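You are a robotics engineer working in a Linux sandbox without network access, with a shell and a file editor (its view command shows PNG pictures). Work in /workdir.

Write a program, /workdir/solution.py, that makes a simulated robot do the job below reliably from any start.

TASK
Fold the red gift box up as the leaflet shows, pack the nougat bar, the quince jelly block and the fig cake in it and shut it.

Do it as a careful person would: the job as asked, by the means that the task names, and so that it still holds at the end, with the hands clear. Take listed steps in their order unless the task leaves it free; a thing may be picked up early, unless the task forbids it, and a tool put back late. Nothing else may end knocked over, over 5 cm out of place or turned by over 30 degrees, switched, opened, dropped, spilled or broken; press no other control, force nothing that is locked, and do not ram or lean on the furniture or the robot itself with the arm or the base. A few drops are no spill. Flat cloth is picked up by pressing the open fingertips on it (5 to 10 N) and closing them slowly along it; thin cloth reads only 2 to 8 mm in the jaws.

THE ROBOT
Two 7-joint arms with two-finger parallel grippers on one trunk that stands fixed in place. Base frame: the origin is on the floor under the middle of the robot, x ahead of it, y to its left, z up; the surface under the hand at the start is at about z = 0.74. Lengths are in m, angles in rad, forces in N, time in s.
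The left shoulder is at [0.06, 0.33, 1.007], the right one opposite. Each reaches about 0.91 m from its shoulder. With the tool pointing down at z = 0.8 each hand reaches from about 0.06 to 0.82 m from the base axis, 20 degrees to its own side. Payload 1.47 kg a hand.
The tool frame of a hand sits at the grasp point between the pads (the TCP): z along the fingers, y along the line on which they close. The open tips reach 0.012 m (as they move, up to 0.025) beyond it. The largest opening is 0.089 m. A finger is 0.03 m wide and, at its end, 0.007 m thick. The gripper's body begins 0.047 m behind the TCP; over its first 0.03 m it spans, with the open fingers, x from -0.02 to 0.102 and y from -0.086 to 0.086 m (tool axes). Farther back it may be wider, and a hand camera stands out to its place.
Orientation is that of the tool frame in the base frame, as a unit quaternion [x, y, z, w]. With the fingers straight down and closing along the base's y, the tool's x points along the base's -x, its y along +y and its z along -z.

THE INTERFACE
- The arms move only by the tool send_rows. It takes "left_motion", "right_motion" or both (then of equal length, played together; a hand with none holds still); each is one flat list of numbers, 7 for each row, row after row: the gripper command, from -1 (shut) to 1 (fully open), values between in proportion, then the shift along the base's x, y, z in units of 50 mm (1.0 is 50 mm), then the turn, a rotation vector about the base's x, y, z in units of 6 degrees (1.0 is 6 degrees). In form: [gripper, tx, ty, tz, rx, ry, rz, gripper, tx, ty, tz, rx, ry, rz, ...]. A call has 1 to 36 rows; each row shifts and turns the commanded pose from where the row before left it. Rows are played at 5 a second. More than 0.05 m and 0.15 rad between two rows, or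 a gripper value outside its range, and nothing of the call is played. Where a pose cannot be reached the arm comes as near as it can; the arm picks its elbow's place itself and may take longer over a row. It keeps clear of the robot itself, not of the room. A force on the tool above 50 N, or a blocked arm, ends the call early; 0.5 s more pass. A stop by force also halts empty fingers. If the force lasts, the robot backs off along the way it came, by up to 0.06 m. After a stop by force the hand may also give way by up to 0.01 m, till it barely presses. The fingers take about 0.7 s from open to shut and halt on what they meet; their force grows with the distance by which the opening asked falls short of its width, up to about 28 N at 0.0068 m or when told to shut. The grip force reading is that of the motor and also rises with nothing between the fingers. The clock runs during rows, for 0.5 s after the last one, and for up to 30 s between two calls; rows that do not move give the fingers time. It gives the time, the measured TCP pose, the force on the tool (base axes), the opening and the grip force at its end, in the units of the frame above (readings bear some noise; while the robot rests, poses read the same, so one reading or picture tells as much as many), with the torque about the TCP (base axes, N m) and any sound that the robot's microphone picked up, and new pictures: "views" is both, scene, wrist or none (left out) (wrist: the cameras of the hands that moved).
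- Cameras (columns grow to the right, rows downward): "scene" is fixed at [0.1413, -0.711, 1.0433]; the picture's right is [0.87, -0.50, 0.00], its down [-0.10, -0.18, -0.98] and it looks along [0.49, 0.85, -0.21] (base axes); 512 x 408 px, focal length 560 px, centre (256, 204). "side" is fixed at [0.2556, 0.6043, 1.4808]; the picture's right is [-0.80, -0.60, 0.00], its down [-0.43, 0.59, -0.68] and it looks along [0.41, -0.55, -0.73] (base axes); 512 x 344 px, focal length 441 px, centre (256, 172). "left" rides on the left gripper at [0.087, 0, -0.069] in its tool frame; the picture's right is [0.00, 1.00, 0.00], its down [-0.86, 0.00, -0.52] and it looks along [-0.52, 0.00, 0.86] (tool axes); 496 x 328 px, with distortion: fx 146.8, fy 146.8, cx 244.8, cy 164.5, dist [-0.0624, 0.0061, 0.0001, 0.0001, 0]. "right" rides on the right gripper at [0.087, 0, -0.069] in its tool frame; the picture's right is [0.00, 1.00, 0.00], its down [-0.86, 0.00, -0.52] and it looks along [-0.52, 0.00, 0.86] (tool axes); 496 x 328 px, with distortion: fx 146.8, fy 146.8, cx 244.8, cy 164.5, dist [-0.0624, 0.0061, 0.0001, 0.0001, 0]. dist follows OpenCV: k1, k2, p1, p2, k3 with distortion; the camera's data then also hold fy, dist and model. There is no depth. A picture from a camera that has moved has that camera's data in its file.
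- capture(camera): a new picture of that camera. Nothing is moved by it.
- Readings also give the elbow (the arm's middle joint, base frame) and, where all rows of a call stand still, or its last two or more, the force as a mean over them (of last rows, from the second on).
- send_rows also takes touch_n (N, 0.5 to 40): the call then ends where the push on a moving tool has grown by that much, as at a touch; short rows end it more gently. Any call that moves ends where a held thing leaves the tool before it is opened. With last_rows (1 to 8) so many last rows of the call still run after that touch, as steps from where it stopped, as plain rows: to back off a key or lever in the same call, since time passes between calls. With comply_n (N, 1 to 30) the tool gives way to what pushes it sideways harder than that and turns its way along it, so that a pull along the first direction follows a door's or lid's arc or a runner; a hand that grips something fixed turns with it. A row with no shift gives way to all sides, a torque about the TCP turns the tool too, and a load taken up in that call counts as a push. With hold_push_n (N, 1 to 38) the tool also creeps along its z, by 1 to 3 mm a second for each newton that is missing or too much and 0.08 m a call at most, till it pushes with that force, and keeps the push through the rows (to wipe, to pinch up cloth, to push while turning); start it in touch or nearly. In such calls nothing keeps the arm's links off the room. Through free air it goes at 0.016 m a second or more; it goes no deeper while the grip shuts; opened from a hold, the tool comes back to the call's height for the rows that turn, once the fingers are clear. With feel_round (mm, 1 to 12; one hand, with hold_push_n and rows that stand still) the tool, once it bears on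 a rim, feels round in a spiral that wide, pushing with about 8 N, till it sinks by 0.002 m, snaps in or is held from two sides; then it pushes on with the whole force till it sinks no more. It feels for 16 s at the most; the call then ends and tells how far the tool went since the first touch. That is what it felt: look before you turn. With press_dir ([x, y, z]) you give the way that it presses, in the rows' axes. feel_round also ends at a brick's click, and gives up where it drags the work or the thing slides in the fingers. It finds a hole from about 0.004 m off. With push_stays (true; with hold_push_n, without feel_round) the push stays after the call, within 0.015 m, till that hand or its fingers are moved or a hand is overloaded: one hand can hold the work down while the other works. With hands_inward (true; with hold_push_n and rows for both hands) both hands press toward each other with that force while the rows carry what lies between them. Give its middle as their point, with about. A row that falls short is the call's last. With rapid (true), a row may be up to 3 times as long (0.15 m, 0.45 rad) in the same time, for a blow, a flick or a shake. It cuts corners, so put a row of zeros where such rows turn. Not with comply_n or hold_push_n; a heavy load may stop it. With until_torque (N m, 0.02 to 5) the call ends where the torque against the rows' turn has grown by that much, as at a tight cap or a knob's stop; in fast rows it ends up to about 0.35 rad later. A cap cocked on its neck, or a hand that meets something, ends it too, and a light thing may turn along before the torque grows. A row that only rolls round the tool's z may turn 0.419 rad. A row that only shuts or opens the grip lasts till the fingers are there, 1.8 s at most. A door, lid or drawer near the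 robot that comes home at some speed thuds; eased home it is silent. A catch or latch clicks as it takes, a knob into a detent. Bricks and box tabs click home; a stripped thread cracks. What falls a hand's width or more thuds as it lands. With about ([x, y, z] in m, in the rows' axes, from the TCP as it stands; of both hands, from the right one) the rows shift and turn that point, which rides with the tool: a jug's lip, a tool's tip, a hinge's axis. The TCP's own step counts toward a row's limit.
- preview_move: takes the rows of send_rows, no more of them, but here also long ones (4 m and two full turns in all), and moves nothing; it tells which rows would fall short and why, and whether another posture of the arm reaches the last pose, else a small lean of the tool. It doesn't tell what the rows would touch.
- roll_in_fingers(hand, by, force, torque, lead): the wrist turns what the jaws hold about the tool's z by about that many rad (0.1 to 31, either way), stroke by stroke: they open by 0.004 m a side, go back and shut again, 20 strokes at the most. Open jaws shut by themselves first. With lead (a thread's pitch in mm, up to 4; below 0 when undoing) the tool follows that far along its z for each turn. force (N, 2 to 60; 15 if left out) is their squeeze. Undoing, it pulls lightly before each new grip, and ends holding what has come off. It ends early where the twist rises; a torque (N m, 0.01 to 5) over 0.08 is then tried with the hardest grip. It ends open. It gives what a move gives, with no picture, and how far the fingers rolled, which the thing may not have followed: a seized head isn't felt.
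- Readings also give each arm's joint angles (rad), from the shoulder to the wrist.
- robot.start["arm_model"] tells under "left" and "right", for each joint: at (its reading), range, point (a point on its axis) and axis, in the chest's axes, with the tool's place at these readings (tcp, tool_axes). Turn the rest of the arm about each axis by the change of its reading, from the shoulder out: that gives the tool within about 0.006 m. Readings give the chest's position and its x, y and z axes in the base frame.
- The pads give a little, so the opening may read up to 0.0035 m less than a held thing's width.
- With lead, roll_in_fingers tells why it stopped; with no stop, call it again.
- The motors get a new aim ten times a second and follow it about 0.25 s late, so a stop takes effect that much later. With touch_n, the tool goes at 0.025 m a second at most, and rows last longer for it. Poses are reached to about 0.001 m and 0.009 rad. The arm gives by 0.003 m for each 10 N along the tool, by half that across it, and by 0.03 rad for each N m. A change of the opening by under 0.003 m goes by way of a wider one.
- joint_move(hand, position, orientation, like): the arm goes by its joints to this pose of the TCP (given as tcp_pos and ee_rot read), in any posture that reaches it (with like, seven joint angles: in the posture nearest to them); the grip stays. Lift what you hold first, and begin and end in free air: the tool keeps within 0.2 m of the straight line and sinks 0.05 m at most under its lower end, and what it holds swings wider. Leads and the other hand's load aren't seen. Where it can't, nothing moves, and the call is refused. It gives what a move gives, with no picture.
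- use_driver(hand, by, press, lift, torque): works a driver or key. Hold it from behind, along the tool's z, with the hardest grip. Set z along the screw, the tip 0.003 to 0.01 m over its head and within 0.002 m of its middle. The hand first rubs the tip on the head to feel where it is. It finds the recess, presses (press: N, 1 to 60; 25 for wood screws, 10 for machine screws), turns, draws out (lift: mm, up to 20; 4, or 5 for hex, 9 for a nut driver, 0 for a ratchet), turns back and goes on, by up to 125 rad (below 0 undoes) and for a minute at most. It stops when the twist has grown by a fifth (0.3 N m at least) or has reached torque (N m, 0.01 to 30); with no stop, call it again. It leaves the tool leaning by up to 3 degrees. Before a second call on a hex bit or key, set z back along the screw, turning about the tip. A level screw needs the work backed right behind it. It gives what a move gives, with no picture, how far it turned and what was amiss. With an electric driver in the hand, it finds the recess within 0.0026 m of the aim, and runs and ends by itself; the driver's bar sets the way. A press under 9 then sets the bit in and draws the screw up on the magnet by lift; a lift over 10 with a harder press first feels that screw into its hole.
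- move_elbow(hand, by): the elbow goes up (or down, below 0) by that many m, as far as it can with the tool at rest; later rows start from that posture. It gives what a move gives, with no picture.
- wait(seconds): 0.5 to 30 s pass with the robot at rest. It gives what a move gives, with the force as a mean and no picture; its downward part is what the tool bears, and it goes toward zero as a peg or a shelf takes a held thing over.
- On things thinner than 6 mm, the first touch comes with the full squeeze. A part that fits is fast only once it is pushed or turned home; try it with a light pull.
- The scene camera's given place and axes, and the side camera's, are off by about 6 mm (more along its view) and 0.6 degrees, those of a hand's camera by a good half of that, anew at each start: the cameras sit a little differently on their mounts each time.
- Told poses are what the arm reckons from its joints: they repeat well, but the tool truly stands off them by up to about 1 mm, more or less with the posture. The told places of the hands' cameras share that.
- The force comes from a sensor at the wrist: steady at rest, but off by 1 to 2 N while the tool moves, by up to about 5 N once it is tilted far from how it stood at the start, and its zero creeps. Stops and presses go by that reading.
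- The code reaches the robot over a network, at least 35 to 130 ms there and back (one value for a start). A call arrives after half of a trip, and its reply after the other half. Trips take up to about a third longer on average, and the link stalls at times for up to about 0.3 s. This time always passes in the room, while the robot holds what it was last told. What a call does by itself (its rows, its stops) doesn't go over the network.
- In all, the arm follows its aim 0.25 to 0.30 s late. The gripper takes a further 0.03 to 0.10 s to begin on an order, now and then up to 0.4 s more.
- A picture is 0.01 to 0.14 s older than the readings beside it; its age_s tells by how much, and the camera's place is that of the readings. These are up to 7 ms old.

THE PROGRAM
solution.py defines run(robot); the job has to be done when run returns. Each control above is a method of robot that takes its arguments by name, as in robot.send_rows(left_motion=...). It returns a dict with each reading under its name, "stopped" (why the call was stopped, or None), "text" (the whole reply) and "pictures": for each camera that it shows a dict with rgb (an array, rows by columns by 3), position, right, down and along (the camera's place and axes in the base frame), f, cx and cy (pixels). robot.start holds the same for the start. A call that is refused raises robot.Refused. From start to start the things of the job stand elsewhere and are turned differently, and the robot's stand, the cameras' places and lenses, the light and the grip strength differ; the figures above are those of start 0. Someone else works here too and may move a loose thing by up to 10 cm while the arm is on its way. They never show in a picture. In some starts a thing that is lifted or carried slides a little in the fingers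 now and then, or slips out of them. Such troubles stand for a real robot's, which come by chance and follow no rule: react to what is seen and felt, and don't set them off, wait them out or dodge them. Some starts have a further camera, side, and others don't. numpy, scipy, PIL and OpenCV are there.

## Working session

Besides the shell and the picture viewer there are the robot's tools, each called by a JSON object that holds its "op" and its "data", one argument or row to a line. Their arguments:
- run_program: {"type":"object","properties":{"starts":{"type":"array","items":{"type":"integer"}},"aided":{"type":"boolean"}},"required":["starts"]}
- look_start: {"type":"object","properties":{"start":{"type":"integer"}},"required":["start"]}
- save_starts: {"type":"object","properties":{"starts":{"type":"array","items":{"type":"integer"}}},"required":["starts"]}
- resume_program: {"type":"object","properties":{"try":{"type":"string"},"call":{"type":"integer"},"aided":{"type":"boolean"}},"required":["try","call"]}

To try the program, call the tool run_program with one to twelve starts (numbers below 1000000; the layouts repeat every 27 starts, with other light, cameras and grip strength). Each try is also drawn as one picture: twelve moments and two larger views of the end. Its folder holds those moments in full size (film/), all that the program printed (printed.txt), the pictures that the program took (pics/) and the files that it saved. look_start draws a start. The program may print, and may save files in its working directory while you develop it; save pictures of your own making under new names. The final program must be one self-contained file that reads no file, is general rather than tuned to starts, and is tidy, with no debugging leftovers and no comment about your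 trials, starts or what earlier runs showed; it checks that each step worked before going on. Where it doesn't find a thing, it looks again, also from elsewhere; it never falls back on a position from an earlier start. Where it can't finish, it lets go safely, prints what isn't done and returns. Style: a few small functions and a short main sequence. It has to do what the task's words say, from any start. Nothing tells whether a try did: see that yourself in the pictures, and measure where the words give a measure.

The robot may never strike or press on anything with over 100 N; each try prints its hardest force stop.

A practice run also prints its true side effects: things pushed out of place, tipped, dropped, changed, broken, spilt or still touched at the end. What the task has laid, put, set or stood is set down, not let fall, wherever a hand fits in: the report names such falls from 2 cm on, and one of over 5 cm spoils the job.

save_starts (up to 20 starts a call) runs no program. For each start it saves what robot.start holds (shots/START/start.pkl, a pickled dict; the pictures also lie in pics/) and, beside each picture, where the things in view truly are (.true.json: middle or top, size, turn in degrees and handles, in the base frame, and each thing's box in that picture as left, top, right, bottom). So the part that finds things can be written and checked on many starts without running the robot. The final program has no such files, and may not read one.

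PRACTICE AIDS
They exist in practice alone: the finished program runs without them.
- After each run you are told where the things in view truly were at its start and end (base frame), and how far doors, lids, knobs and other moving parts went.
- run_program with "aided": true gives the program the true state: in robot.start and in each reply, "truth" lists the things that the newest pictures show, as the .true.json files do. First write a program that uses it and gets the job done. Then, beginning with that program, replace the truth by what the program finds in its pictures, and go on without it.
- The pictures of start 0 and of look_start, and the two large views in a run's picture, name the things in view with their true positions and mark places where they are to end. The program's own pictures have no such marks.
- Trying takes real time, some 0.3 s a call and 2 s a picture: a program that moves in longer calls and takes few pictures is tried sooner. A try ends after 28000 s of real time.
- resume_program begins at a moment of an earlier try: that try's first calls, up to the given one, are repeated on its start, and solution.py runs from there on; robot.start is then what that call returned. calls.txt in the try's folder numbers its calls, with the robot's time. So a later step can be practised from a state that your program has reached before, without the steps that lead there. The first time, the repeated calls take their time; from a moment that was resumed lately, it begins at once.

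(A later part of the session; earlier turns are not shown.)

```bash
cd /workdir; cat src/steps.py
```

```text
from top import *

PAD = 15.0
FINGER = 5.0
HALF_X, HALF_Y = 83.25, 46.5
WALL = 62.5
OUT, BACK, FRONT = np.array([1, 0]), np.array([0, 1]), np.array([0, -1])


class Edge:
    """The upright plane across a crease: r runs outward along `out` from the box's middle, z up."""
    gap = OPEN

    def __init__(self, hand, box, out, along=0.0):
        self.hand, self.frame, self.out = hand, box.of(hand), out
        self.base = np.abs(out[::-1]) * along
        self.turn = 0 if out[0] else 270
        self.sign = 1 if out[1] < 0 else -1

    def at(self, gap, finger=1, back=0.0):
        return 0, self.sign * finger * (gap / 2 + back), tip_reach(gap)

    def pose(self, r, z, lean=3, gap=OPEN, finger=1, back=0.0):
        """Puts the tip's edge of the outer (1) or inner (-1) finger on r, z."""
        return self.frame.pose([*(self.base + self.out * r), z], self.out * lean, self.turn, self.at(gap, finger, back))

    def where(self, gap=OPEN, finger=1):
        q = self.hand.where(self.frame, self.at(gap, finger))
        return np.array([q[:2] @ self.out, q[2]])

    def vector(self, r, z):
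        return self.frame.axes @ [*(self.out * r), z]


class Blade(Edge):
    """The same plane, worked with the flat side of the shut fingers."""
    gap = 0

    def pose(self, r, z, lean=0):
        return self.frame.pose([*(self.base + self.out * r), z], self.out * lean, 270, self.at())

    def at(self, *_):
        return -PAD, 0, TIP


def hold(hand, box, spot, lean, turn=0, force=30):
    """Pins the card to the table with the shut fingertips."""
    frame = box.of(hand)
    down = attitude(frame.pose([0, 0, 0], lean, turn)).as_matrix()[2]
    low = CARD + PAD * abs(down[0]) + FINGER * abs(down[1])
    hand.fly(frame.pose([*spot, 130], lean, turn), frame.pose([*spot, low + 5], lean, turn), gap=0)
    if not hand.touch(frame.pose([*spot, low - 5], lean, turn), 3, 1.5):
        return False
    press = dict(hold_push_n=force, push_stays=True, press_dir=[0, 0, -1])
    hand.go(rest=4, **press)
    for _ in range(2):
        side = hand.read('wrist_force') * [1, 1, 0]
        if np.linalg.norm(side) > 3:
            hand.go(hand.shifted(side / 2.2), step=1.5, rest=1, **press)
    return hand.read('wrist_force')[2] > force / 2


def pry(edge, end, length, top, force=10):
    """Lifts a flat flap by friction on its rim, far enough that it stays off the table."""
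    hand = edge.hand
    hand.fly(edge.pose(end + 7, 120), edge.pose(end + 7, 5), gap=edge.gap)
    hand.touch(edge.pose(end + 7, -2))
    z = edge.where()[1] + 0.3
    hand.go(edge.pose(end + 5, z))
    if not hand.touch(edge.pose(end - 7, z), 1.5):
        return False

    def push(angle):
        return dict(hold_push_n=force, push_stays=True, press_dir=list(edge.vector(-cd(angle), -sd(angle))))

    hand.go(rest=4, **push(4))
    for a, b in (0, 12), (12, 30), (30, top):
        arc = [edge.vector(length * (cd(k) - cd(a)), length * (sd(k) - sd(a))) for k in np.linspace(a, b, 6)[1:]]
        hand.go(*map(hand.shifted, arc), **push((a + b) / 2))
    r, z = edge.where()
    hand.go(edge.pose(r + 14, z - 6), edge.pose(end + 8, z - 16), step=5)
    hand.sync()
    return True


def swing(edge, hinge, tip, angles, **options):
    """Swings a raised rim about the crease with the pad; tip is the rim's place at rest, from the crease."""
    radius, first = np.hypot(*tip), np.degrees(np.arctan2(tip[1], tip[0]))

    def pose(a):
        r = radius - np.interp(a, [first, first + 15, first + 40], [0, 4, 11])
        under = np.interp(a, [first, 50, 90], [tip[1] - 3, 7, 17])
        return edge.pose(hinge + r * cd(a), r * sd(a) - under)

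    return edge.hand.go(*map(pose, angles), step=15, **options)


def wall_pose(edge, a, lean=3, gap=OPEN):
    """The outer fingertip on the outside of a long wall that stands at the angle a."""
    if a <= 90:
        return edge.pose(HALF_Y + WALL * cd(a) + 1.5 * sd(a), max(3, WALL * sd(a) - 14.5), lean, gap)
    return edge.pose(HALF_Y + 48 * cd(a) + 1.5 * sd(a), 1.5 + 48 * sd(a) - 1.5 * cd(a), lean, gap)


def overfold(edge, lean, gap, most=154):
    """Presses a long wall far past upright and keeps it there, so that it springs back to upright."""
    hand = edge.hand
    hand.go(*[wall_pose(edge, a, lean, gap) for a in np.linspace(136, most, 4)], step=2)
    hand.rig.wait(20)


def fold_front(edge):
    hand = edge.hand
    hand.fly(edge.pose(118, 70), edge.pose(113, 3))
    hand.go(*[wall_pose(edge, a) for a in np.linspace(20, 132, 14)], step=10)
    overfold(edge, 3, OPEN)
    hand.go(*[wall_pose(edge, a) for a in np.linspace(140, 76, 8)], step=10)
    hand.go(hand.shifted(edge.vector(10, 0)))
    hand.rise(200)


def fold_back(edge, tuck=15):
    hand = edge.hand
    tip = np.array([152.5 + 56 * cd(tuck) + 1.5 * sd(tuck), 1.5 + 56 * sd(tuck) - 1.5 * cd(tuck)])
    hand.fly(edge.pose(262, 90), edge.pose(262, 3))
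    swing(edge, HALF_Y, tip, np.linspace(np.degrees(np.arctan2(tip[1], tip[0])), 134, 26))
    start = edge.where()
    hand.go(edge.pose(*start, 35))
    hand.follow([(edge.pose(*start, 35, gap), gap) for gap in np.linspace(OPEN, 0, 10)])
    hand.go(wall_pose(edge, 130, 30, 0), step=10)
    overfold(edge, 30, 0, 152)
    hand.go(wall_pose(edge, 130, 30, 0), edge.pose(*start, 35, 0), step=10)
    hand.go(*[edge.pose(HALF_Y + 185 * cd(a), 185 * sd(a), np.interp(a, [70, 135], [10, 35]), 0) for a in range(130, 59, -10)], step=15)
    hand.rise(280)


PINCH = [(-4, 14.5, 37), (6, 14.5, 37), (12, 8.5, 31), (16, 5.5, 28), (20, 4.5, 23), (23, 3, 19), (25, 3, 15.5)]


class Flap:
    """A side flap of a standing panel; face is the way along y that the panel's outside looks."""
    lean = 60

    def __init__(self, hand, box, hinge, face, height):
        self.hand, self.frame, self.hinge, self.face, self.height = hand, box.of(hand), np.array(hinge), face, height
        self.away = np.r_[self.frame.axes @ [70, 0, 30], 0, 0, 0]

    def behind(self, a, radius, clear):
        return self.hinge + radius * np.array([cd(a), -self.face * sd(a)]) + clear * np.array([sd(a), self.face * cd(a)])

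    def low(self, a, clear=1.5):
        """The lower corner of the shut fingers on the flap."""
        face, yaw = self.face, max(a - 35, 0) * (self.face > 0)
        return self.frame.pose([*self.behind(a, 34, clear), self.height - 24], spin(-yaw) @ (self.lean, 0),
                               90 + face * 25 + yaw, (-PAD, -face * FINGER, TIP))

    def high(self, a, radius, gap=0, clear=1.5):
        """The upper corner of the inner finger on the flap."""
        at = PAD, -self.face * (gap / 2 + FINGER * np.interp(a, [60, 90], [1, 0])), tip_reach(gap)
        return self.frame.pose([*self.behind(a, radius, clear), self.height], (self.lean, 0), 90, at)

    def astride(self, depth, outside, gap):
        return self.frame.pose([*(self.hinge + [-depth, self.face * outside]), self.height], (self.lean, 0), 90,
                               (PAD, self.face * gap / 2, tip_reach(gap)))

    def approach(self, start):
        self.hand.fly(start + self.away + [0, 0, 80, 0, 0, 0], start + self.away, start, gap=0)

    def pinch(self, a, radius, tight):
        """Presses the half-folded flap nearly flat on its panel, so that it springs back to a right angle."""
        hand, stages = self.hand, [k for k in PINCH if k[2] >= tight + 3] + [(25, 3, tight)]
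        hand.follow([(self.high(a, radius, gap), gap) for gap in np.linspace(0, PINCH[0][2], 5)[1:]])
        hand.go(self.astride(*stages[0]), self.astride(*stages[1]), step=5)
        hand.follow([(self.astride(*k), k[2]) for k in stages[1:]])
        hand.rig.wait(12)
        LOG('pinch', hand.read('finger_gap') * 1000, hand.read('grasp_force'), hand.read('wrist_force'))
        hand.follow([(self.astride(depth, 3, gap), gap) for depth, _, gap in stages[:1:-1]])
        hand.go(self.astride(-25, 3, hand.gap), step=6)
        hand.go(hand.pose + self.away)


def fold_ear(hand, box, face):
    """Pushing low down keeps the wall from leaning over, which would jam the ear on the floor."""
    ear = Flap(hand, box, (80, face * HALF_Y), face, 35)
    ear.approach(ear.low(0, 22))
    hand.go(*map(ear.low, range(0, 71 if face > 0 else 61, 10)), ear.high(70, 24), step=5)
    ear.pinch(70, 24, 12)


def fold_wing(hand, box, lid):
    wing = Flap(hand, box, (72, 44.5 - 38 * sd(lid + 2)), 1, 102)
    wing.approach(wing.high(0, 42, 0, 26))
    hand.go(*[wing.high(a, 42 - a / 16) for a in range(0, 81, 10)], step=5)
    wing.pinch(80, 37, 17.5)


def raise_wall(blade):
    """Swings the side wall up against the ears and irons the narrow top flat, so that both its creases will fold."""
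    hand = blade.hand

    def arc(radius, a, lean=0, under=0):
        return blade.pose(HALF_X + radius * cd(a), radius * sd(a) - under, lean)

    hand.fly(blade.pose(226, 100), blade.pose(226, 12), gap=0)
    hand.go(blade.pose(222, 4), blade.pose(210, 4), step=8)
    hand.go(*[arc(np.interp(a, [10, 40, 100], [127, 122, 112]), a, 0, np.interp(a, [10, 60, 100], [16, 12, 0]))
              for a in range(10, 101, 10)], step=8)
    hand.go(arc(112, 70, 10), arc(112, 45, 25), arc(105, 35, 32), arc(79, 36, 32), step=15)
    hand.go(*[arc(79, a, (88 - a) * 0.6) for a in range(40, 89, 8)], step=5)
    for k in (78, 77), (72, 73), (67, 69), (66, 61):
        hand.go(blade.pose(*k), step=2)
    hand.go(blade.pose(68, 75), blade.pose(110, 100), blade.pose(150, 120), blade.pose(160, 160), step=12)


DOWN = dict(press_dir=[0, 0, -1])


def clamp(hand, box, place, wide=56):
    """Takes the front wall between the pads, draws the box to the place and bears down on it there."""
    def pose(y, z):
        return box.of(hand).pose([26, y, z], (33, -3), 270)

    hand.fly(pose(-54, 130), pose(-54, 42), gap=wide)
    hand.follow([(pose(-48.5 - gap / 10, 42), gap) for gap in np.linspace(wide, 0, 9)])
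    hand.go(rest=2)
    if not 1 < hand.read('finger_gap') * 1000 < 5:
        return unclamp(hand)
    box.state[:3] = place
    hand.go(pose(-48.5, 42), step=6, turn=2)
    hand.go(rest=4, hold_push_n=16, push_stays=True, **DOWN)
    return True


def unclamp(hand):
    hand.sync()
    hand.go(gap=30, rest=3)
    hand.rise(170)


ROLL = [(150, 80), (62, 76), (38, 66)]
CURL = [(39, 58), (40, 52), (42, 46), (44, 40), (46, 34), (48, 28), (50, 23), (52, 18), (53, 14), (54, 12)]


def roll_wall(hand, box):
    """Rolls the inner half of the side wall over the ears, pinches it to them and presses its tab home; True if that clicked.
    The pinch is low and rises a little, as pads that drag downward would jam the tab on the floor."""
    frame, clicks = box.of(hand), hand.rig.clicks

    def inner(x, z, gap):
        return frame.pose([x, 3, z], (0, -30), 0, (PAD, gap / 2, tip_reach(gap)))

    def astride(*way):
        hand.follow([(inner(x, z, 86 - x), 86 - x) for x, z in way])

    def pressed(gap):
        hand.go(inner(80, 14, 0), gap=gap, rest=2)
        hand.go(rest=6, hold_push_n=22, push_stays=True, **DOWN)
        TAB(hand, f'press{gap}')
        return hand.rig.clicks > clicks

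    hand.fly(inner(170, 150, 60), inner(*ROLL[0], 60), gap=60)
    hand.go(*[inner(*k, 60) for k in ROLL[1:]], step=5)
    hand.follow([(inner(x, z, min(96 - x, 120 - 1.6 * x)), min(96 - x, 120 - 1.6 * x)) for x, z in CURL])
    for _ in range(3):
        astride(*np.linspace((57, 12), (75, 13.5), 7))
        hand.go(inner(80, 14, 0), gap=0, rest=2)
        TAB(hand, 'pinched')
        if hand.rig.clicks > clicks or any(map(pressed, (8, 11, 5, 14))):
            break
        astride((70, 12), (66, 12), (63, 12), (60, 12))
    hand.go(inner(70, 14, 20), gap=20, rest=1)
    hand.go(inner(70, 100, 20), step=15)
    return hand.rig.clicks > clicks


def steady(hand, box, force=28):
    """Bears down on the top of the side wall with one fingertip, clear of the lid's way."""
    frame = box.of(hand)

    def pose(z):
        return frame.pose([81, -14, z], (30, 0), 0, (0, 10, tip_reach(20)))

    hand.fly(pose(110) + np.r_[frame.axes @ [30, 0, 0], 0, 0, 0], pose(72), gap=20)
    met = hand.touch(pose(60), 3, 1.5)
    hand.go(rest=5, hold_push_n=force, push_stays=True, **DOWN)
    return met


def lid_chain(back, lid, tuck):
    """Side view: the tuck flap's crease, and the directions in which lid and flap run."""
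    a = np.cumsum([back - 90, lid, tuck])
    runs = np.c_[-sd(a), cd(a)]
    return np.array([HALF_Y, CARD / 2]) + [62.9, 89.6] @ runs[:2], runs[1], runs[2]


def fold_tuck(hand, box, back, lid, tuck, most=125):
    """Takes the tuck flap by its side edge with a level hand and rolls it about its crease."""
    frame = box.of(hand)

    def pose(angle, x=54):
        corner, _, run = lid_chain(back, lid, angle)
        return frame.pose([x, *(corner + 31 * run)], (90, 0), 360 - back - lid - angle)

    hand.fly(pose(tuck, 150), pose(tuck), gap=36)
    hand.go(gap=0, rest=3)
    LOG('tuck grip', hand.read('finger_gap') * 1000)
    hand.go(*map(pose, np.linspace(tuck, most, 25)[1:]), turn=6)
    hand.rig.wait(15)
    hand.go(*map(pose, np.linspace(most, 76, 9)[1:]), turn=6)
    hand.go(gap=16, rest=2)
    hand.go(pose(76, 150), step=15)


CLOSING = [(30, 78, 40), (38, 98, 40), (48, 108, 40), (58, 109, 40), (68, 104, 36)]


def shut(hand, box, back, lid, tuck, wide=60):
    """One fingertip lowers the lid while the other keeps the tuck flap bent, until the flap is behind the front wall."""
    frame = box.of(hand)

    def astride(back, lid, tuck, reach):
        corner, up, run = lid_chain(back, lid, tuck)
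        front = corner + reach * run + spin(-90) @ run * CARD / 2
        corner = corner + spin(-90) @ up * CARD / 2 - front
        rear = corner - up * (corner @ up + np.sqrt(wide ** 2 - corner @ corner + (corner @ up) ** 2))
        return frame.pose([8, *(front + rear / 2)], (0, np.degrees(np.arctan2(-rear[1], rear[0]))), 270, (0, 0, tip_reach(wide)))

    def on_lid(angle, radius, lean=0, gap=wide):
        corner, up, _ = lid_chain(90, angle, 0)
        return frame.pose([8, *(corner - (89.6 - radius) * up + spin(-90) @ up * CARD / 2)], (0, lean), 270, (0, -gap / 2, tip_reach(gap)))

    way = np.array([(back, lid + 4, tuck - 14, 40)] + [(91, *k) for k in CLOSING])
    first = astride(*way[0])
    hand.fly(*[first + np.r_[frame.axes @ d, 0, 0, 0] for d in ([130, 0, 50], [50, 5, 25], [0, 5, 12])], gap=OPEN)
    hand.go(first)
    hand.go(gap=wide, rest=2)
    PEEK(hand, 'astride')
    for a, b in zip(way, way[1:]):
        hand.go(*[astride(*k) for k in np.linspace(a, b, 5)[1:]], step=6)
        PEEK(hand, b)
    for k in (72, 52), (80, 62), (86, 68), (90, 70):
        hand.go(on_lid(*k), step=4)
        PEEK(hand, k)
    hand.go(rest=5, hold_push_n=12, push_stays=True, **DOWN)
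    PEEK(hand, 'pressed')
    hand.rig.wait(15)
    PEEK(hand, 'held')
    hand.rise(170)
    PEEK(hand, 'up')
```

```bash
cd /workdir; cat src/see.py
```

```text
import cv2
from core import *

NAMES = {1: 'right', -1: 'left'}


def mirrored(half):
    return half + [(-x, y) for x, y in half[::-1]]


def panels():
    """Each panel of the blank: the panel it hangs on, a point of its crease, its outward direction and its outline."""
    found = {'base': (None, (0, 0), (0, 0), mirrored([(83.25, -46.5), (83.25, 46.5)])),
             'front wall': ('base', (0, -46.5), (0, -1), mirrored([(80, -46.5), (80, -108.7), (10, -108.7), (7, -101.6), (1, -98.7)])),
             'back wall': ('base', (0, 46.5), (0, 1), mirrored([(80, 46.5), (80, 109.4)])),
             'lid': ('back wall', (0, 109.4), (0, 1), mirrored([(72, 109.4), (72, 199)])),
             'tuck': ('lid', (0, 199), (0, 1), mirrored([(67.5, 199), (67.5, 237), (65, 246), (58.5, 252.5), (49.5, 255)]))}
    ear = np.array([(80, 49.5), (119, 49.5), (122, 53), (122, 91), (97, 106), (80, 106.5)])
    flaps = {'front ear': ('front wall', ear * [1, -1]), 'back ear': ('back wall', ear),
             'wing': ('lid', [(72, 112), (80, 113), (97, 120), (110, 130), (126, 149), (126, 171.5), (72, 192.5)]),
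             'outer wall': ('base', [(83.25, -47), (146.3, -47), (146.3, 47), (83.25, 47)]),
             'wall top': ('outer wall', [(146.3, -43.5), (153.1, -43.5), (153.1, 43.5), (146.3, 43.5)]),
             'inner wall': ('wall top', [(153.1, -43.3), (213, -40.5), (213, 40.5), (153.1, 43.3)])}
    for side, name in NAMES.items():
        for flap, (parent, outline) in flaps.items():
            outline = np.multiply(outline, [side, 1])
            found[f'{name} {flap}'] = (parent if parent in found else f'{name} {parent}', (outline[0, 0], 0), (side, 0), outline)
    return found


def rim(outline, step=4):
    corners = np.array(outline, float)
    sides = [np.linspace(a, b, int(np.hypot(*(b - a)) // step) + 1, endpoint=False) for a, b in zip(corners, np.roll(corners, -1, 0))]
    return np.pad(np.vstack(sides), [(0, 0), (0, 1)])


def normals(points):
    """The outward directions along a closed outline."""
    along = (np.roll(points, -1, 0) - np.roll(points, 1, 0)) * np.sign(cv2.contourArea(points.astype('f4'), True))
    return along[:, ::-1] * [1, -1] / (np.linalg.norm(along, axis=1, keepdims=True) + 1e-9)


PANELS = panels()
CREASES = list(PANELS)[1:]
RIMS = [rim(panel[3]) for panel in PANELS.values()]
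OUTWARD = [normals(points[:, :2]) for points in RIMS]


def placed(state):
    """Turn and shift of every panel's middle plane; a state is x, y, yaw and the angle of every crease."""
    turn = np.eye(3)
    turn[:2, :2] = spin(state[2])
    found = {'base': (turn, np.array([*state[:2], TABLE + CARD / 2]))}
    for name, a in zip(CREASES, np.radians(state[3:])):
        parent, point, (x, y), _ = PANELS[name]
        k = np.array([[0, 0, -x], [0, 0, -y], [x, y, 0]])
        fold, point = np.eye(3) + np.sin(a) * k + (1 - np.cos(a)) * k @ k, np.array([*point, 0])
        turn, shift = found[parent]
        found[name] = turn @ fold, shift + turn @ (point - fold @ point)
    return list(found.values())


def block(x, y, z):
    return [(a, b, c) for a in x for b in y for c in z]


HOUSING = np.array(block((76, 113), (-15, 15), (-62, -100)))


def gripper_parts(gap):
    """Rough convex hulls of a gripper, in its tool frame."""
    parts = [block((-16, 16), (s * gap / 2, s * (gap / 2 + 9)), [tip_reach(gap)]) + block((-16, 16), (s * gap / 2, s * (gap / 2 + 14)), [-18])
             for s in (1, -1)]
    parts += [block((-16, 16), (0, s * (gap / 2 + 17)), [-20]) + block((-16, 16), (0, s * (gap / 3 + 60)), (-45, -70)) for s in (1, -1)]
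    parts += [block((-24, 24), (-55, 55), [-47]) + block((-47, 40), (-50, 50), (-100, -330))]
    share = np.linspace(0, 1, 7)[:, None, None, None]
    return [(share * part + (1 - share) * part[:, None]).reshape(-1, 3) for part in map(np.array, parts)]


class View:
    """A picture of a hand's camera, with the pixels marked that the grippers hide."""

    def __init__(self, hand):
        picture = hand.rig.robot.capture(camera=hand.name)['pictures'][hand.name]
        self.name, self.lens, self.mount, self.wood = hand.name, picture, hand.mount, hand.wood
        self.place = np.array(picture['position']) * 1000
        self.axes = np.array([picture[k] for k in ('right', 'down', 'along')])
        self.rgb = picture['rgb'].astype('f4')
        self.chroma = self.rgb @ np.float32([1, -2, 1])
        self.red = cv2.blur(self.chroma, (2, 2)) / (cv2.blur(self.rgb.sum(2), (2, 2)) + 30)
        hidden = np.zeros(self.red.shape, 'u1')
        for each in hand, hand.other:
            pose = each.measured()
            for part in gripper_parts(each.read('finger_gap') * 1000) + [HOUSING] * (each is not hand):
                part = pose[:3] + attitude(pose).apply(part)
                part = part[(part - self.place) @ self.axes[2] > 0.25 * np.linalg.norm(part - self.place, axis=1)]
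                if len(part):
                    cv2.fillConvexPoly(hidden, cv2.convexHull(self.pixels(part).astype('i4')), 1)
        self.clear = 1 - cv2.dilate(hidden, np.ones((11, 11), 'u1'))

    def pixels(self, points):
        q = (points - self.place) @ self.axes.T - self.mount[:3]
        q = q + np.cross(np.radians(self.mount[3:]), q)
        q = q[..., :2] / np.maximum(q[..., 2:], np.linalg.norm(q, axis=-1, keepdims=True) / 5)
        r2, (k1, k2, *_) = (q * q).sum(-1, keepdims=True), self.lens['dist']
        return q * (1 + k1 * r2 + k2 * r2 * r2) * [self.lens['f'], self.lens['fy']] + [self.lens['cx'], self.lens['cy']]

    def faces(self, planes):
        """Pixels of the rims of all panels, each on the face of the card that bounds it in the picture."""
        found = []
        for points, out, (turn, shift) in zip(RIMS, OUTWARD, planes):
            eye = (self.place - shift) @ turn
            face = np.sign(eye[2]) * np.where(((eye - points)[:, :2] * out).sum(1) > 0, -0.5, 1)
            found.append((points + np.outer(face, [0, 0, CARD / 2])) @ turn.T + shift)
        return self.pixels(np.vstack(found))

    def cover(self, planes):
        rims = np.split(self.faces(planes), np.cumsum([len(points) for points in RIMS])[:-1])
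        mask = np.zeros(self.red.shape, 'u1')
        for points in rims:
            cv2.fillPoly(mask, [np.round(points * 8).astype('i4')], 1, shift=3)
        return mask, rims

    def edges(self, planes, reach):
        """For the rim points on the box's outline: their numbers, their normals, and where red ends in the picture."""
        mask, rims = self.cover(planes)
        points, out = np.vstack(rims), np.vstack([normals(points) for points in rims])
        along = out[:, ::-1] * [-1, 1]

        def across(image, offsets, aside=0):
            return sample(image, (points + aside * along)[:, None] + out[:, None] * np.array(offsets)[:, None])

        t = np.arange(-reach - 1, reach + 1.1, 0.5)
        fall = sum(across(self.chroma, t - 1, k) - across(self.chroma, t + 1, k) for k in (-1, 0, 1))
        fits = (across(self.red, t - 2) > 0.17) & (across(self.red, t + 2) < 0.15) & (across(self.clear, t) > 0)
        score = (fall * fits * np.exp(-t * t / reach ** 2))[:, 1:-1] * ((fall[:, 1:-1] >= fall[:, :-2]) & (fall[:, 1:-1] > fall[:, 2:]))
        due = (across(mask, [2, 3.5, 5]).max(1) == 0) & (across(mask, [-1.5, -3]).min(1) > 0) & (across(self.clear, [-3, 3]).min(1) > 0)
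        index = np.flatnonzero(due & (score.max(1) > 0))
        best = score[index].argmax(1) + 1
        a, b, c = (fall[index, best + k] for k in (-1, 0, 1))
        return index, out[index], points[index] + out[index] * (t[best] + 0.25 * (a - c) / (a - 2 * b + c))[:, None], due.sum()


def sample(image, pixels):
    pixels = pixels.astype('f4')
    return cv2.remap(image, pixels[..., 0], pixels[..., 1], cv2.INTER_LINEAR)


def fit(views, state, spread, mounts=None):
    """Lays the box's outline on the red edges. Given mounts, also learns how each camera sits on its hand.
    Returns the state and the share of the outline that was found."""
    cameras = list(mounts or {})
    prior = np.concatenate([state, [0], *[np.zeros(6) for _ in cameras]])
    spread = np.concatenate([spread, [0.3], *[[3, 3, 3, 0.4, 0.4, 0.4] for _ in cameras]])
    n, p = len(state), prior.copy()

    def misses(p, matches):
        planes = placed(p[:n])
        for k, name in enumerate(cameras):
            mounts[name][:] = p[n + 1 + 6 * k:][:6]
        return np.concatenate([((view.faces(planes)[index] - seen) * out).sum(1) + p[n] for view, (index, out, seen, _) in zip(views, matches)])

    for reach in 12, 10, 7, 5, 3, 3, 2:
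        matches = [view.edges(placed(p[:n]), reach) for view in views]
        miss = misses(p, matches)
        slope = np.array([(misses(p + step, matches) - miss) * 100 for step in np.diag(spread / 100)]).T
        step = np.zeros(len(p))
        for _ in range(5):
            weight = 1 / (1 + ((miss + slope @ step) * 4 / reach) ** 2) ** 2 / max(reach / 3, 1) ** 2
            step = -np.linalg.solve(slope.T * weight @ slope + np.eye(len(p)), slope.T * weight @ miss + (p - prior) / spread)
        p += step * spread
    return p[:n], np.sum(np.abs(misses(p, matches)) < 1) / max(sum(match[3] for match in matches), 30)


def search(views, state, far, swing):
    """The place, within far and swing of the state's, where most of the box falls on red."""
    inside = [points[::6] * 0.85 + points.mean(0) * 0.15 for points in RIMS]
    cloud = np.vstack([points @ turn.T + shift for points, (turn, shift) in zip(inside, placed(np.r_[0, 0, 0, state[3:]]))])
    maps = [cv2.blur(np.where(view.clear, (view.red > 0.17) - 0.6, 0).astype('f4'), (5, 5)) for view in views]
    state = state.copy()
    for far, swing, step in (far, swing, 18), (18, 9, 4):
        shifts = np.mgrid[-far:far + 1:step, -far:far + 1:step, 0:1].reshape(3, -1).T + [*state[:2], 0]
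        yaws = state[2] + np.arange(-swing, swing + 1, step / 2)
        scores = [sum(sample(image, view.pixels(shifts[:, None] + np.c_[cloud[:, :2] @ spin(yaw).T, cloud[:, 2]])).sum(1)
                      for view, image in zip(views, maps)) for yaw in yaws]
        k, m = np.unravel_index(np.argmax(scores), np.shape(scores))
        state[:3] = *shifts[m, :2], yaws[k]
    return state


def survey(rig, height=200):
    """Views of the whole table from both hands, each looking four ways."""
    for hand in rig.hands:
        hand.jump(hand.hub(180))
    views = []
    for (y, x, z), turn in ((150, 520, 15), 0), ((190, 560, -5), 90), ((170, 580, -5), 180), ((130, 560, -15), 270):
        rig.both([[ROOM.of(hand).pose([y, x, height + z], turn=turn) for hand in rig.hands]], rest=1)
        views += map(View, rig.hands)
    return views


def likeliest(views, state, index):
    """The angle of one crease at which the box covers the most red and the least else."""
    votes = [view.clear * ((view.red > 0.17) - 0.5) for view in views]

    def score(angle):
        planes = placed(np.r_[state[:index], angle, state[index + 1:]])
        return sum((view.cover(planes)[0] * vote).sum() for view, vote in zip(views, votes))

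    return max(range(0, 121, 10), key=score)


class Box:
    """What is known of the box: where it lies and how far each crease is folded."""

    def __init__(self, rig, views):
        self.doubt, self.unchecked = np.full(len(CREASES), 0.3), []
        self.state = search(views[:2] + views[-2:], np.r_[540, 20, 0, np.zeros(len(CREASES))], 220, 180)
        self.state, share = fit(views, self.state, np.r_[10, 10, 5, self.doubt / 30], {hand.name: hand.mount for hand in rig.hands})
        if share < 0.5:
            raise Unfinished('finding the flat box')

    def __getitem__(self, crease):
        return self.state[3 + CREASES.index(crease)]

    def expect(self, crease, angle, doubt=4, check=True):
        """Notes where a step should have left a crease, for the next look to check."""
        k = CREASES.index(crease)
        self.state[3 + k], self.doubt[k] = angle, doubt
        self.unchecked += [3 + k] * check

    @property
    def place(self):
        return self.state[:3].copy()

    def away(self, place):
        return np.linalg.norm((self.place - place) * [1, 1, 2])

    def of(self, hand):
        return Frame(*self.place, hand.side)

    def raised(self):
        points = np.vstack([points[::3] @ turn.T + shift for points, (turn, shift) in zip(RIMS, placed(self.state))])
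        return points[points[:, 2] > TABLE + 25]

    def measure(self, *hands):
        """Brings the state up to date from where the hands are; returns how far the box has moved."""
        views, spread, before = [View(hand) for hand in hands], np.r_[6, 6, 4, self.doubt], self.place
        found = fit(views, self.state, spread)
        while self.unchecked:
            index, state = self.unchecked.pop(0), self.state.copy()
            state[index] = likeliest(views, found[0], index)
            if abs(state[index] - found[0][index]) > 12:
                other = fit(views, state, spread)
                if other[1] > found[1] + 0.04:
                    found, self.state = other, state
        if found[1] < 0.6:
            found = max(found, fit(views, search(views, self.state, 126, 36), spread), key=lambda pair: pair[1])
        (self.state, self.share), self.views = found, views
        return self.away(before)

    def ready(self, hand, turn=270):
        """Brings the hand beside the box; the less it is turned, the farther out the elbow has to be."""
        pose, out = self.of(hand).pose([200, -30, 200], turn=turn), max(1 - turn / 240, 0)
        hand.go(np.r_[pose[:5], hand.hub(hand.pose[5])[5]], step=40)
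        if np.abs(hand.posture(pose[5], out) - hand.read('joint angles')).max() > 0.8:
            hand.unwind(pose[5], out)
        hand.go(pose, step=40)

    def look(self, hand, at=(170, -10, 190), lean=10, turn=270):
        for _ in range(3):
            hand.go(self.of(hand).pose(at, (lean, 0), turn), gap=OPEN, rest=2)
            if self.measure(hand) < 30:
                break
```

```bash
cd /workdir; cat src/top.py; cat src/carry.py
```

```text
from see import *

SWEET_HIGH = 16.0
SWEETS = {'nougat bar': (105, 30), 'quince jelly block': (56, 38), 'fig cake': (56, 40)}
COLOUR = {'nougat bar': (0, -1.5, 3), 'quince jelly block': (0.3, 2.3, -1.7), 'fig cake': (-3, 3, 0)}
SIDE_SHOWN = {'nougat bar': 0, 'quince jelly block': SWEET_HIGH, 'fig cake': SWEET_HIGH}


class Top:
    """The views merged into one picture from above, of the plane at height z; colours are relative to the table's."""

    def __init__(self, views, middle, half, step, z=SWEET_HIGH / 2):
        self.views, self.step, self.corner = views, step, np.subtract(middle, half)
        self.xy = np.dstack(np.mgrid[0:2 * half[0]:step, 0:2 * half[1]:step]) + self.corner
        layers = []
        for view in views:
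            pixels = view.pixels(np.dstack([self.xy, np.full(self.xy.shape[:2], TABLE + z)]))
            layers.append(np.ma.array(np.log(sample(view.rgb, pixels) + 8) - view.wood, mask=np.dstack([sample(view.clear, pixels) == 0] * 3)))
        merged = np.ma.median(np.ma.stack(layers), 0)
        self.log, self.seen = merged.filled(-2).astype('f4'), ~np.ma.getmaskarray(merged)[..., 0]
        self.warm, self.yellow = np.moveaxis(-np.diff(self.log), 2, 0)

    def paint(self, shapes, margin=0):
        mask = np.ones(self.xy.shape[:2], 'u1')
        for shape in shapes:
            cv2.fillPoly(mask, [np.round((shape - self.corner)[:, ::-1] / self.step).astype('i4')], 0)
        return cv2.distanceTransform(mask, cv2.DIST_L2, 5) * self.step <= margin

    def mean(self, image, yaw, size, at=(0, 0)):
        """The image's mean over a rectangle that is turned by yaw, for every place."""
        n = int((np.hypot(*size) / 2 + np.hypot(*at)) / self.step) + 1
        inside = np.abs(np.dstack(np.mgrid[-n:n + 1, -n:n + 1]) * self.step @ spin(yaw) - at) - np.divide(size, 2)
        kernel = np.clip(0.5 - inside / self.step, 0, 1).prod(2)
        return cv2.filter2D(image.astype('f4'), -1, kernel / kernel.sum(), borderType=cv2.BORDER_REPLICATE)


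def outline_contrast(views, name, places):
    """For each place, how sharply the sweet's colour ends at the four sides of a sweet that would lie there."""
    corners = rectangle(np.zeros(3), SWEETS[name])
    points = np.vstack([np.linspace(a, b, 10)[1:-1] for a, b in zip(corners, np.roll(corners, -1, 0))]) @ [1, 1j]
    turn = np.exp(1j * np.radians(places[:, 2:]))
    points, out = places[:, :2] @ [[1], [1j]] + turn * points, turn * np.repeat([1, -1j, -1, 1j], 8)
    total, count = 0, 0
    for view in views:
        near = ((view.place[:2] @ [1, 1j] - points) / out).real > 0
        z = TABLE + SWEET_HIGH - near * SIDE_SHOWN[name]
        step = out * max(2, np.linalg.norm(view.place - [*places[0, :2], TABLE]) / 90)
        inner, outer = (view.pixels(np.dstack([p.real, p.imag, z])) for p in (points - step, points + step))
        change = (np.log(sample(view.rgb, inner) + 15) - np.log(sample(view.rgb, outer) + 15)) @ COLOUR[name]
        clear = sample(view.clear, outer)
        total, count = total + (np.tanh(change) * clear).reshape(-1, 4, 8).sum(2), count + clear.reshape(-1, 4, 8).sum(2)
    sides = (total + 0.3) / (count + 1.5)
    return (sides.mean(1) + sides.min(1)) / 2


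def sharpen(views, name, place):
    for far, swing in (8, 40), (3, 10), (1, 3):
        places = place + np.mgrid[-4:5, -4:5, -4:5].reshape(3, -1).T * [far, far, swing] / 4
        scores = outline_contrast(views, name, places)
        place = places[scores.argmax()]
    return scores.max(), place


def find_sweet(top, name):
    """Picks out patches of the sweet's colour and size; returns x, y and the bearing of the best outlined one, or None."""
    size, found = np.array(SWEETS[name]), [(0.22, None)]
    like = top.seen & {'nougat bar': (np.abs(top.warm + 0.03) < 0.25) & (top.yellow < -0.08) & (top.log[..., 2] > -0.3),
                       'quince jelly block': (top.yellow > 0.25) & (top.warm < 0.4), 'fig cake': top.warm < -0.18}[name]
    yaws = np.arange(0, 180, 15)
    patches = np.array([1.6 * top.mean(like, yaw, size) - 1.2 * top.mean(like, yaw, size + 20) for yaw in yaws])
    for _ in range(12):
        k, i, j = np.unravel_index(patches.argmax(), patches.shape)
        if patches[k, i, j] < 0.3:
            break
        for yaw in yaws[k], yaws[k] + 90:
            contrast, place = sharpen(top.views, name, np.r_[top.xy[i, j], yaw])
            found.append((contrast * patches[k, i, j], place))
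        patches[:, np.linalg.norm(top.xy - top.xy[i, j], axis=2) < 45] = 0
    top.found = sorted(found, key=lambda pair: -pair[0])
    return max(found, key=lambda pair: pair[0])[1]


def rectangle(place, size):
    return np.array([(1, 1), (1, -1), (-1, -1), (-1, 1)]) * np.divide(size, 2) @ spin(place[2]).T + place[:2]


def footprint(place):
    return [np.array(panel[3]) @ spin(place[2]).T + place[:2] for panel in PANELS.values()]


def front_edge(views, blank):
    """The x at which the table's top begins; it is lighter and yellower than the floor."""
    top = Top(views, (390, blank[1]), (90, 280), 2, 0)
    steps = np.ma.array((top.log[4:] - top.log[:-4]) @ [1, 2, -1], mask=top.paint(footprint(blank), 10)[2:-2])
    return top.xy[2 + np.ma.median(steps, 1).argmax(), 0, 0]


def shoulder(side):
    return np.array([60, -330 * side])


class Table:
    """What lies on the table round the flat blank, and where there is room."""

    def __init__(self, views, blank):
        top = Top(views, blank[:2], (320, 320), 4)
        ring = top.paint(footprint(blank), 50) & ~top.paint(footprint(blank), 10)
        for name in NAMES.values():
            own = [view for view in views if view.name == name]
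            seen = Top(own, blank[:2], (320, 320), 4)
            own[0].wood += np.median(seen.log[ring & seen.seen], 0)
        self.top = top = Top(views, (610, 0), (290, 540), 2)
        self.blank = top.paint(footprint(blank), 8)
        self.sweets = {name: find_sweet(top, name) for name in SWEETS}
        light = top.log[..., 1] - cv2.medianBlur(np.clip(top.log[..., 1] * 50 + 150, 0, 255).astype('u1'), 25) / 50 + 3
        bare = (np.abs(cv2.blur(top.warm, (3, 3))) < 0.09) & (np.abs(cv2.blur(top.yellow, (3, 3))) < 0.13) & (light > -0.3)
        bare |= self.blank | top.paint(self.shapes(), 12)
        parts = cv2.connectedComponents(cv2.morphologyEx(bare.astype('u1'), cv2.MORPH_OPEN, np.ones((9, 9), 'u1')))[1]
        self.front = front_edge(views, blank)
        self.bare = (parts == np.median(parts[self.blank])) & (top.xy[..., 0] > self.front)
        # The lid points away from the robot, and the end of the tuck flap is just within one hand's reach.
        self.work_place = np.array([max(470, self.front + 70), np.copysign(np.clip(abs(blank[1]), 70, 100), blank[1]), -90])

    def shapes(self, but=None):
        return [rectangle(place, SWEETS[name]) for name, place in self.sweets.items() if name != but and place is not None]

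    def rims(self, but):
        return np.vstack([np.zeros((0, 2))] + [rim(shape)[:, :2] for shape in self.shapes(but)])

    def cluttered(self, points):
        return 1 - sample(self.bare.astype('f4'), ((points - self.top.corner) / self.top.step)[None, :, ::-1]).mean()

    def spot(self, name, views):
        """Finds a sweet again near the place where it was."""
        contrast, place = sharpen(views, name, self.sweets[name])
        if contrast < 0.38:
            place = find_sweet(Top(views, self.sweets[name][:2], (170, 170), 2), name)
        self.sweets[name] = place
        return place

    def seek(self, rig, name):
        """Makes sure that a place is known for the sweet, if need be from a new survey."""
        for height in 280, 320:
            if self.sweets[name] is None:
                for hand in rig.hands:
                    hand.rise(height)
                self.sweets[name] = find_sweet(Top(survey(rig, height), (610, 0), (290, 540), 2), name)
        if self.sweets[name] is None:
            raise Unfinished(f'finding the {name}')
        return self.sweets[name]

    def route(self, start, goal):
        """Places along which the blank slides: so far in that the nearer finger stays on the table, round, and across."""
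        yaws = np.linspace(start[2], goal[2], int(abs(goal[2] - start[2])) // 3 + 2)
        turning = [(max(goal[0], self.front + 6 + 150 * abs(sd(65.5 - abs(wrap(yaw, 180))))), start[1], yaw) for yaw in yaws]
        return np.vstack([np.linspace(start, turning[0], 4), turning, np.linspace(turning[-1], goal, 4)])

    def lane(self, start, goal):
        """What the blank sweeps on its way to the goal, and where fingers come down beside it there."""
        shapes = [shape for place in self.route(start, goal) for shape in footprint(place) + [rectangle(place, (290, 130))]]
        shapes += [rectangle((*(goal[:2] + spin(goal[2]) @ at), goal[2]), size)
                   for at, size in (((0, -15), (520, 50)), ((0, 70), (110, 420)))]
        return self.top.paint(shapes, 14)

    def room(self, name, lane, side):
        """The nearest spot for a sweet that is off the lane and within easy reach."""
        top, place, size = self.top, self.sweets[name], np.array(SWEETS[name])
        taken = lane | ~self.bare | top.paint(self.shapes(name), 22) | (top.xy[..., 0] < max(self.front + 15, 400))
        near = np.linalg.norm(top.xy - place[:2], axis=2) + 3 * np.maximum(np.linalg.norm(top.xy - shoulder(side), axis=2) - 620, 0)
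        near[np.linalg.norm(top.xy - shoulder(side), axis=2) > 690] = np.inf
        spots = []
        for yaw in 0, 45, 90, 135:
            cost = near + 1e5 * top.mean(taken, yaw, size + 8) + 600 * top.mean(taken, yaw, size + 40)
            spots.append((cost.min(), *top.xy.reshape(-1, 2)[cost.argmin()], yaw))
        return np.array(min(spots)[1:])
from steps import *

BULK = np.array(block((-47, 24), (-30, 30), [-110]) + block((-16, 16), (-85, 85), [-60]) + list(HOUSING))
LIFT = 45


def stretch(hand, pose):
    """How far the wrist is from the shoulder."""
    return np.linalg.norm(pose[:3] + attitude(pose).apply([0, 0, -270]) - [*shoulder(hand.side), 1007])


def twist(hand, pose):
    """How far the wrist is turned inward from having the camera face the shoulder."""
    ahead, aside = pose[:2] - shoulder(hand.side)
    return (180 - pose[5] + np.degrees(np.arctan2(aside, ahead))) * hand.side


class Grasp:
    """A way to take a sweet: along its length (0) or width (1), with the hand pitched toward its camera."""

    def __init__(self, hand, box, table, name, jaws, pitch, depth=13):
        self.hand, self.box, self.table, self.name = hand, box, table, name
        self.jaws, self.pitch, self.width = jaws, pitch, SWEETS[name][jaws]
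        self.z = max(SWEET_HIGH - depth, 3 + PAD * abs(sd(pitch)))

    def pose(self, place, above=0):
        return Frame(*place).pose([0, 0, self.z + above], (self.pitch, 0), 270, (0, 0, tip_reach(self.width)))

    def strain(self, place):
        """How ill it suits the arm and the surroundings; the place's third figure is the camera's bearing."""
        pose = self.pose(place)
        bulk = (pose[:3] + attitude(pose).apply(BULK))[:, :2]
        tips = rectangle(place, (30, self.width + 34))
        box = np.linalg.norm(bulk[:, None] - self.box.raised()[:, :2], axis=2).min(initial=99)
        others = np.linalg.norm(tips[:, None] - self.table.rims(self.name), axis=2).min(initial=99)
        turn = twist(self.hand, pose)
        return (max(stretch(self.hand, pose) - 670, 0) + 2 * max(15 - turn, turn - 320, 0) + abs(self.pitch) / 3 + 3 * max(35 - box, 0)
                + 3 * max(15 - others, 0) + 20 * self.table.cluttered(bulk))

    def aim(self, place):
        """The best of the bearings at which the jaws fit a sweet at this place, and its strain."""
        first = (place[2] + 90 * (1 - self.jaws)) % 180
        return min(((self.strain(p), p) for p in (np.r_[place[:2], first + 180 * k] for k in range(-2, 4))), key=lambda pair: pair[0])

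    def take(self):
        """Looks at the sweet twice on the way down, takes it gently and lifts it; False if it was not there or is not held."""
        hand, table = self.hand, self.table
        aim = self.aim(table.sweets[self.name])[1]
        hand.rise(130)
        hand.unwind(self.pose(aim)[5], 0.5 * (twist(hand, self.pose(aim)) < 270))
        for above in 120, 50:
            hand.fly(self.pose(aim, above), gap=OPEN, rest=1)
            place = table.spot(self.name, [View(hand)])
            if place is None or np.linalg.norm(place[:2] - aim[:2]) > 20:
                return False
            aim = np.r_[place[:2], aim[2] + wrap(place[2] + 90 * (1 - self.jaws) - aim[2], 180)]
        hand.go(self.pose(aim, 20), gap=self.width + 20, rest=1)
        if hand.touch(self.pose(aim), 3, 3):
            return False
        for gap in self.width + np.arange(3.5, -1.4, -1.2):
            hand.go(gap=gap, rest=3)
            if hand.read('grasp_force') > 1.8:
                break
        hand.loaded = True
        return self.carry(self.pose(aim, LIFT), step=10)

    def carry(self, *way, step=20):
        """Moves on with the sweet; if it is lost on the way, it is looked for where the hand then is."""
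        held = self.hand.go(*way, step=step) and self.hand.read('grasp_force') > 0.8
        self.table.sweets[self.name] = np.r_[self.hand.pose[:2], self.hand.pose[5] + 90 * (1 - self.jaws)]
        return held

    def let_go(self, wider=20):
        self.hand.loaded = False
        self.hand.go(gap=self.width + wider, rest=3)

    def shift(self, goal):
        aim = self.aim(goal)[1]
        if self.take() and self.carry(self.pose(aim, LIFT)) and self.carry(self.pose(aim, 1), step=8):
            self.table.sweets[self.name] = goal
        self.let_go()
        self.hand.rise(90)

    def lay_in(self, lean, turn, way, wider):
        """Carries the sweet round the side of the box and lowers it along the way, as far as the hand fits."""
        hand, box = self.hand, self.box

        def pose(q):
            return box.of(hand).pose(q, lean, turn, (0, 0, tip_reach(self.width)))

        x, y, _ = hand.where(box.of(hand))
        outside = [np.r_[box.of(hand).point([*q, 0])[:2], hand.pose[2:]] for q in [(max(x, 240), y), (240, -30)]]
        if not self.carry(*outside, pose([240, -30, self.z + LIFT]), pose([170, *way[0][1:]])):
            return self.let_go()
        box.measure(hand)
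        if not self.carry(*map(pose, way[:-1]), step=15):
            return self.let_go(wider)
        hand.touch(pose(way[-1]), 7, 2)
        LOG('laid', hand.where(box.of(hand), (0, 0, tip_reach(self.width))), hand.read('wrist_force'))
        self.let_go(wider)
        hand.go(*map(pose, way[-2::-1]), pose(np.add(way[0], [0, -10, 30])), step=15, rest=1)
        box.measure(hand)
        self.table.spot(self.name, box.views)


def best(grasps, *places):
    return min(((sum(grasp.aim(place)[0] for place in places), grasp) for grasp in grasps), key=lambda pair: pair[0])


def shift(hand, box, table, name, goal):
    grasps = [Grasp(hand, box, table, name, jaws, pitch, 11) for jaws in (1, 0) for pitch in range(-36, 37, 12) if SWEETS[name][jaws] < 60]
    best(grasps, table.sweets[name], goal)[1].shift(goal)


def packed(box, place):
    return place is not None and (np.abs((place[:2] - box.place[:2]) @ spin(box.place[2])) < [65, 42]).all()


def pack(rig, box, table, name):
    """The bar lies along the front; the two small sweets lie behind it, left and right of the middle."""
    place = table.seek(rig, name)
    hand, bar = rig.nearest(place - box.place), SWEETS[name][0] > 60
    grasps = [Grasp(hand, box, table, name, 1, pitch, 8) for pitch in (-12, 0, 12, 20)] if bar else [Grasp(hand, box, table, name, 0, 16)]
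    strain, grasp = best(grasps, place)
    LOG('pack', name, hand.name, strain, grasp.pitch)
    small = [box.of(hand).local([*other[:2], 0])[0] for key, other in table.sweets.items() if SWEETS[key][0] < 60 and packed(box, other)]
    x = -33 if sum(small) > 0 else 33
    if packed(box, place):
        return True
    handy = np.r_[box.of(hand).point([215, -15, 0])[:2], box.place[2] - hand.side * 20]
    if strain > 35 and np.linalg.norm((place - handy)[:2]) > 30:
        shift(hand, box, table, name, handy)
    elif not grasp.take():
        grasp.let_go()
    elif bar:
        grasp.lay_in((grasp.pitch, 0), 270, [(0, -45, 90), (0, -22, 78), (0, -17, 66), (0, -17, 20)], 6)
    else:
        grasp.lay_in((-12 * np.sign(x), -16), 0, [(x, -10, 90), (x * 0.8, -5, 60), (x * 0.9, 21, 35), (x, 21, 25), (x, 21, 14)], 7)
    stand_by(hand, box)
    return packed(box, table.sweets[name])


def stand_by(hand, box):
    """Takes the hand up and to its own side of the box."""
    hand.rise(130)
    x, y, _ = hand.where(box.of(hand))
    hand.go(np.r_[box.of(hand).point([max(x, 220), y, 200]), 0, 0, hand.pose[5]])


def corner_pose(hand, place, corner, clear, z):
    """The shut fingers in an inner corner of the blank's outline; far out, the hand leans toward the robot."""
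    c, s = abs(sd(place[2])), abs(cd(place[2]))
    x, y = place[:2] + spin(place[2]) @ (corner * (np.array([122 + PAD * c + FINGER * s, 47 + PAD * s + FINGER * c]) + clear))
    lean = np.clip((np.linalg.norm([x, y] - shoulder(hand.side)) - 650) / 4, 0, 25)
    return ROOM.of(hand).pose([-y * hand.side, x, z], (0, -lean), 270, (0, 0, TIP + FINGER * sd(lean)))


def slide(rig, box, table, goal):
    """Cages the blank between two opposite inner corners of its outline and slides it, a quarter turn at the most."""
    quarter = (box.place[2] + np.clip(goal[2] - box.place[2], -4, 4)) // 90
    yaw = np.clip(goal[2], 90 * quarter, 90 * quarter + 90)
    goal = goal if yaw == goal[2] else table.route(box.place, np.r_[goal[:2], yaw])[-4]
    corner = np.array([1, -1 if quarter % 2 else 1])
    corner = corner * np.sign((spin(box.place[2]) @ (corner * [137, 62]))[1])

    def cage(place, clear, heights):
        return [corner_pose(hand, place, -hand.side * corner, clear, z) for hand, z in zip(rig.hands, np.resize(heights, 2))]

    for hand, pose in zip(rig.hands, cage(box.place, 8, 150)):
        hand.unwind(pose[5])
    rig.both([cage(box.place, 8, 150), cage(box.place, 8, 70)], rest=1)
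    if box.measure(*rig.hands) < 20:
        rig.both([cage(box.place, 8, 15), cage(box.place, 8, 5)], step=12)
        felt = [hand.where(ROOM)[2] - 1 - FINGER * sd(abs(pose[3])) if hand.touch(pose) else 0.9 for hand, pose in zip(rig.hands, cage(box.place, 8, -3))]
        LOG('felt', *felt)
        way = table.route(box.place, goal)
        if max(felt) < 1 and rig.both([cage(place, 2, felt) for place in way] + [cage(way[-1], 7, felt)], step=10):
            box.state[:3] = way[-1]
    rig.both([[np.r_[hand.pose[:2], TABLE + 175, hand.pose[3:]] for hand in rig.hands]], rest=1)
    box.measure(*rig.hands)
```

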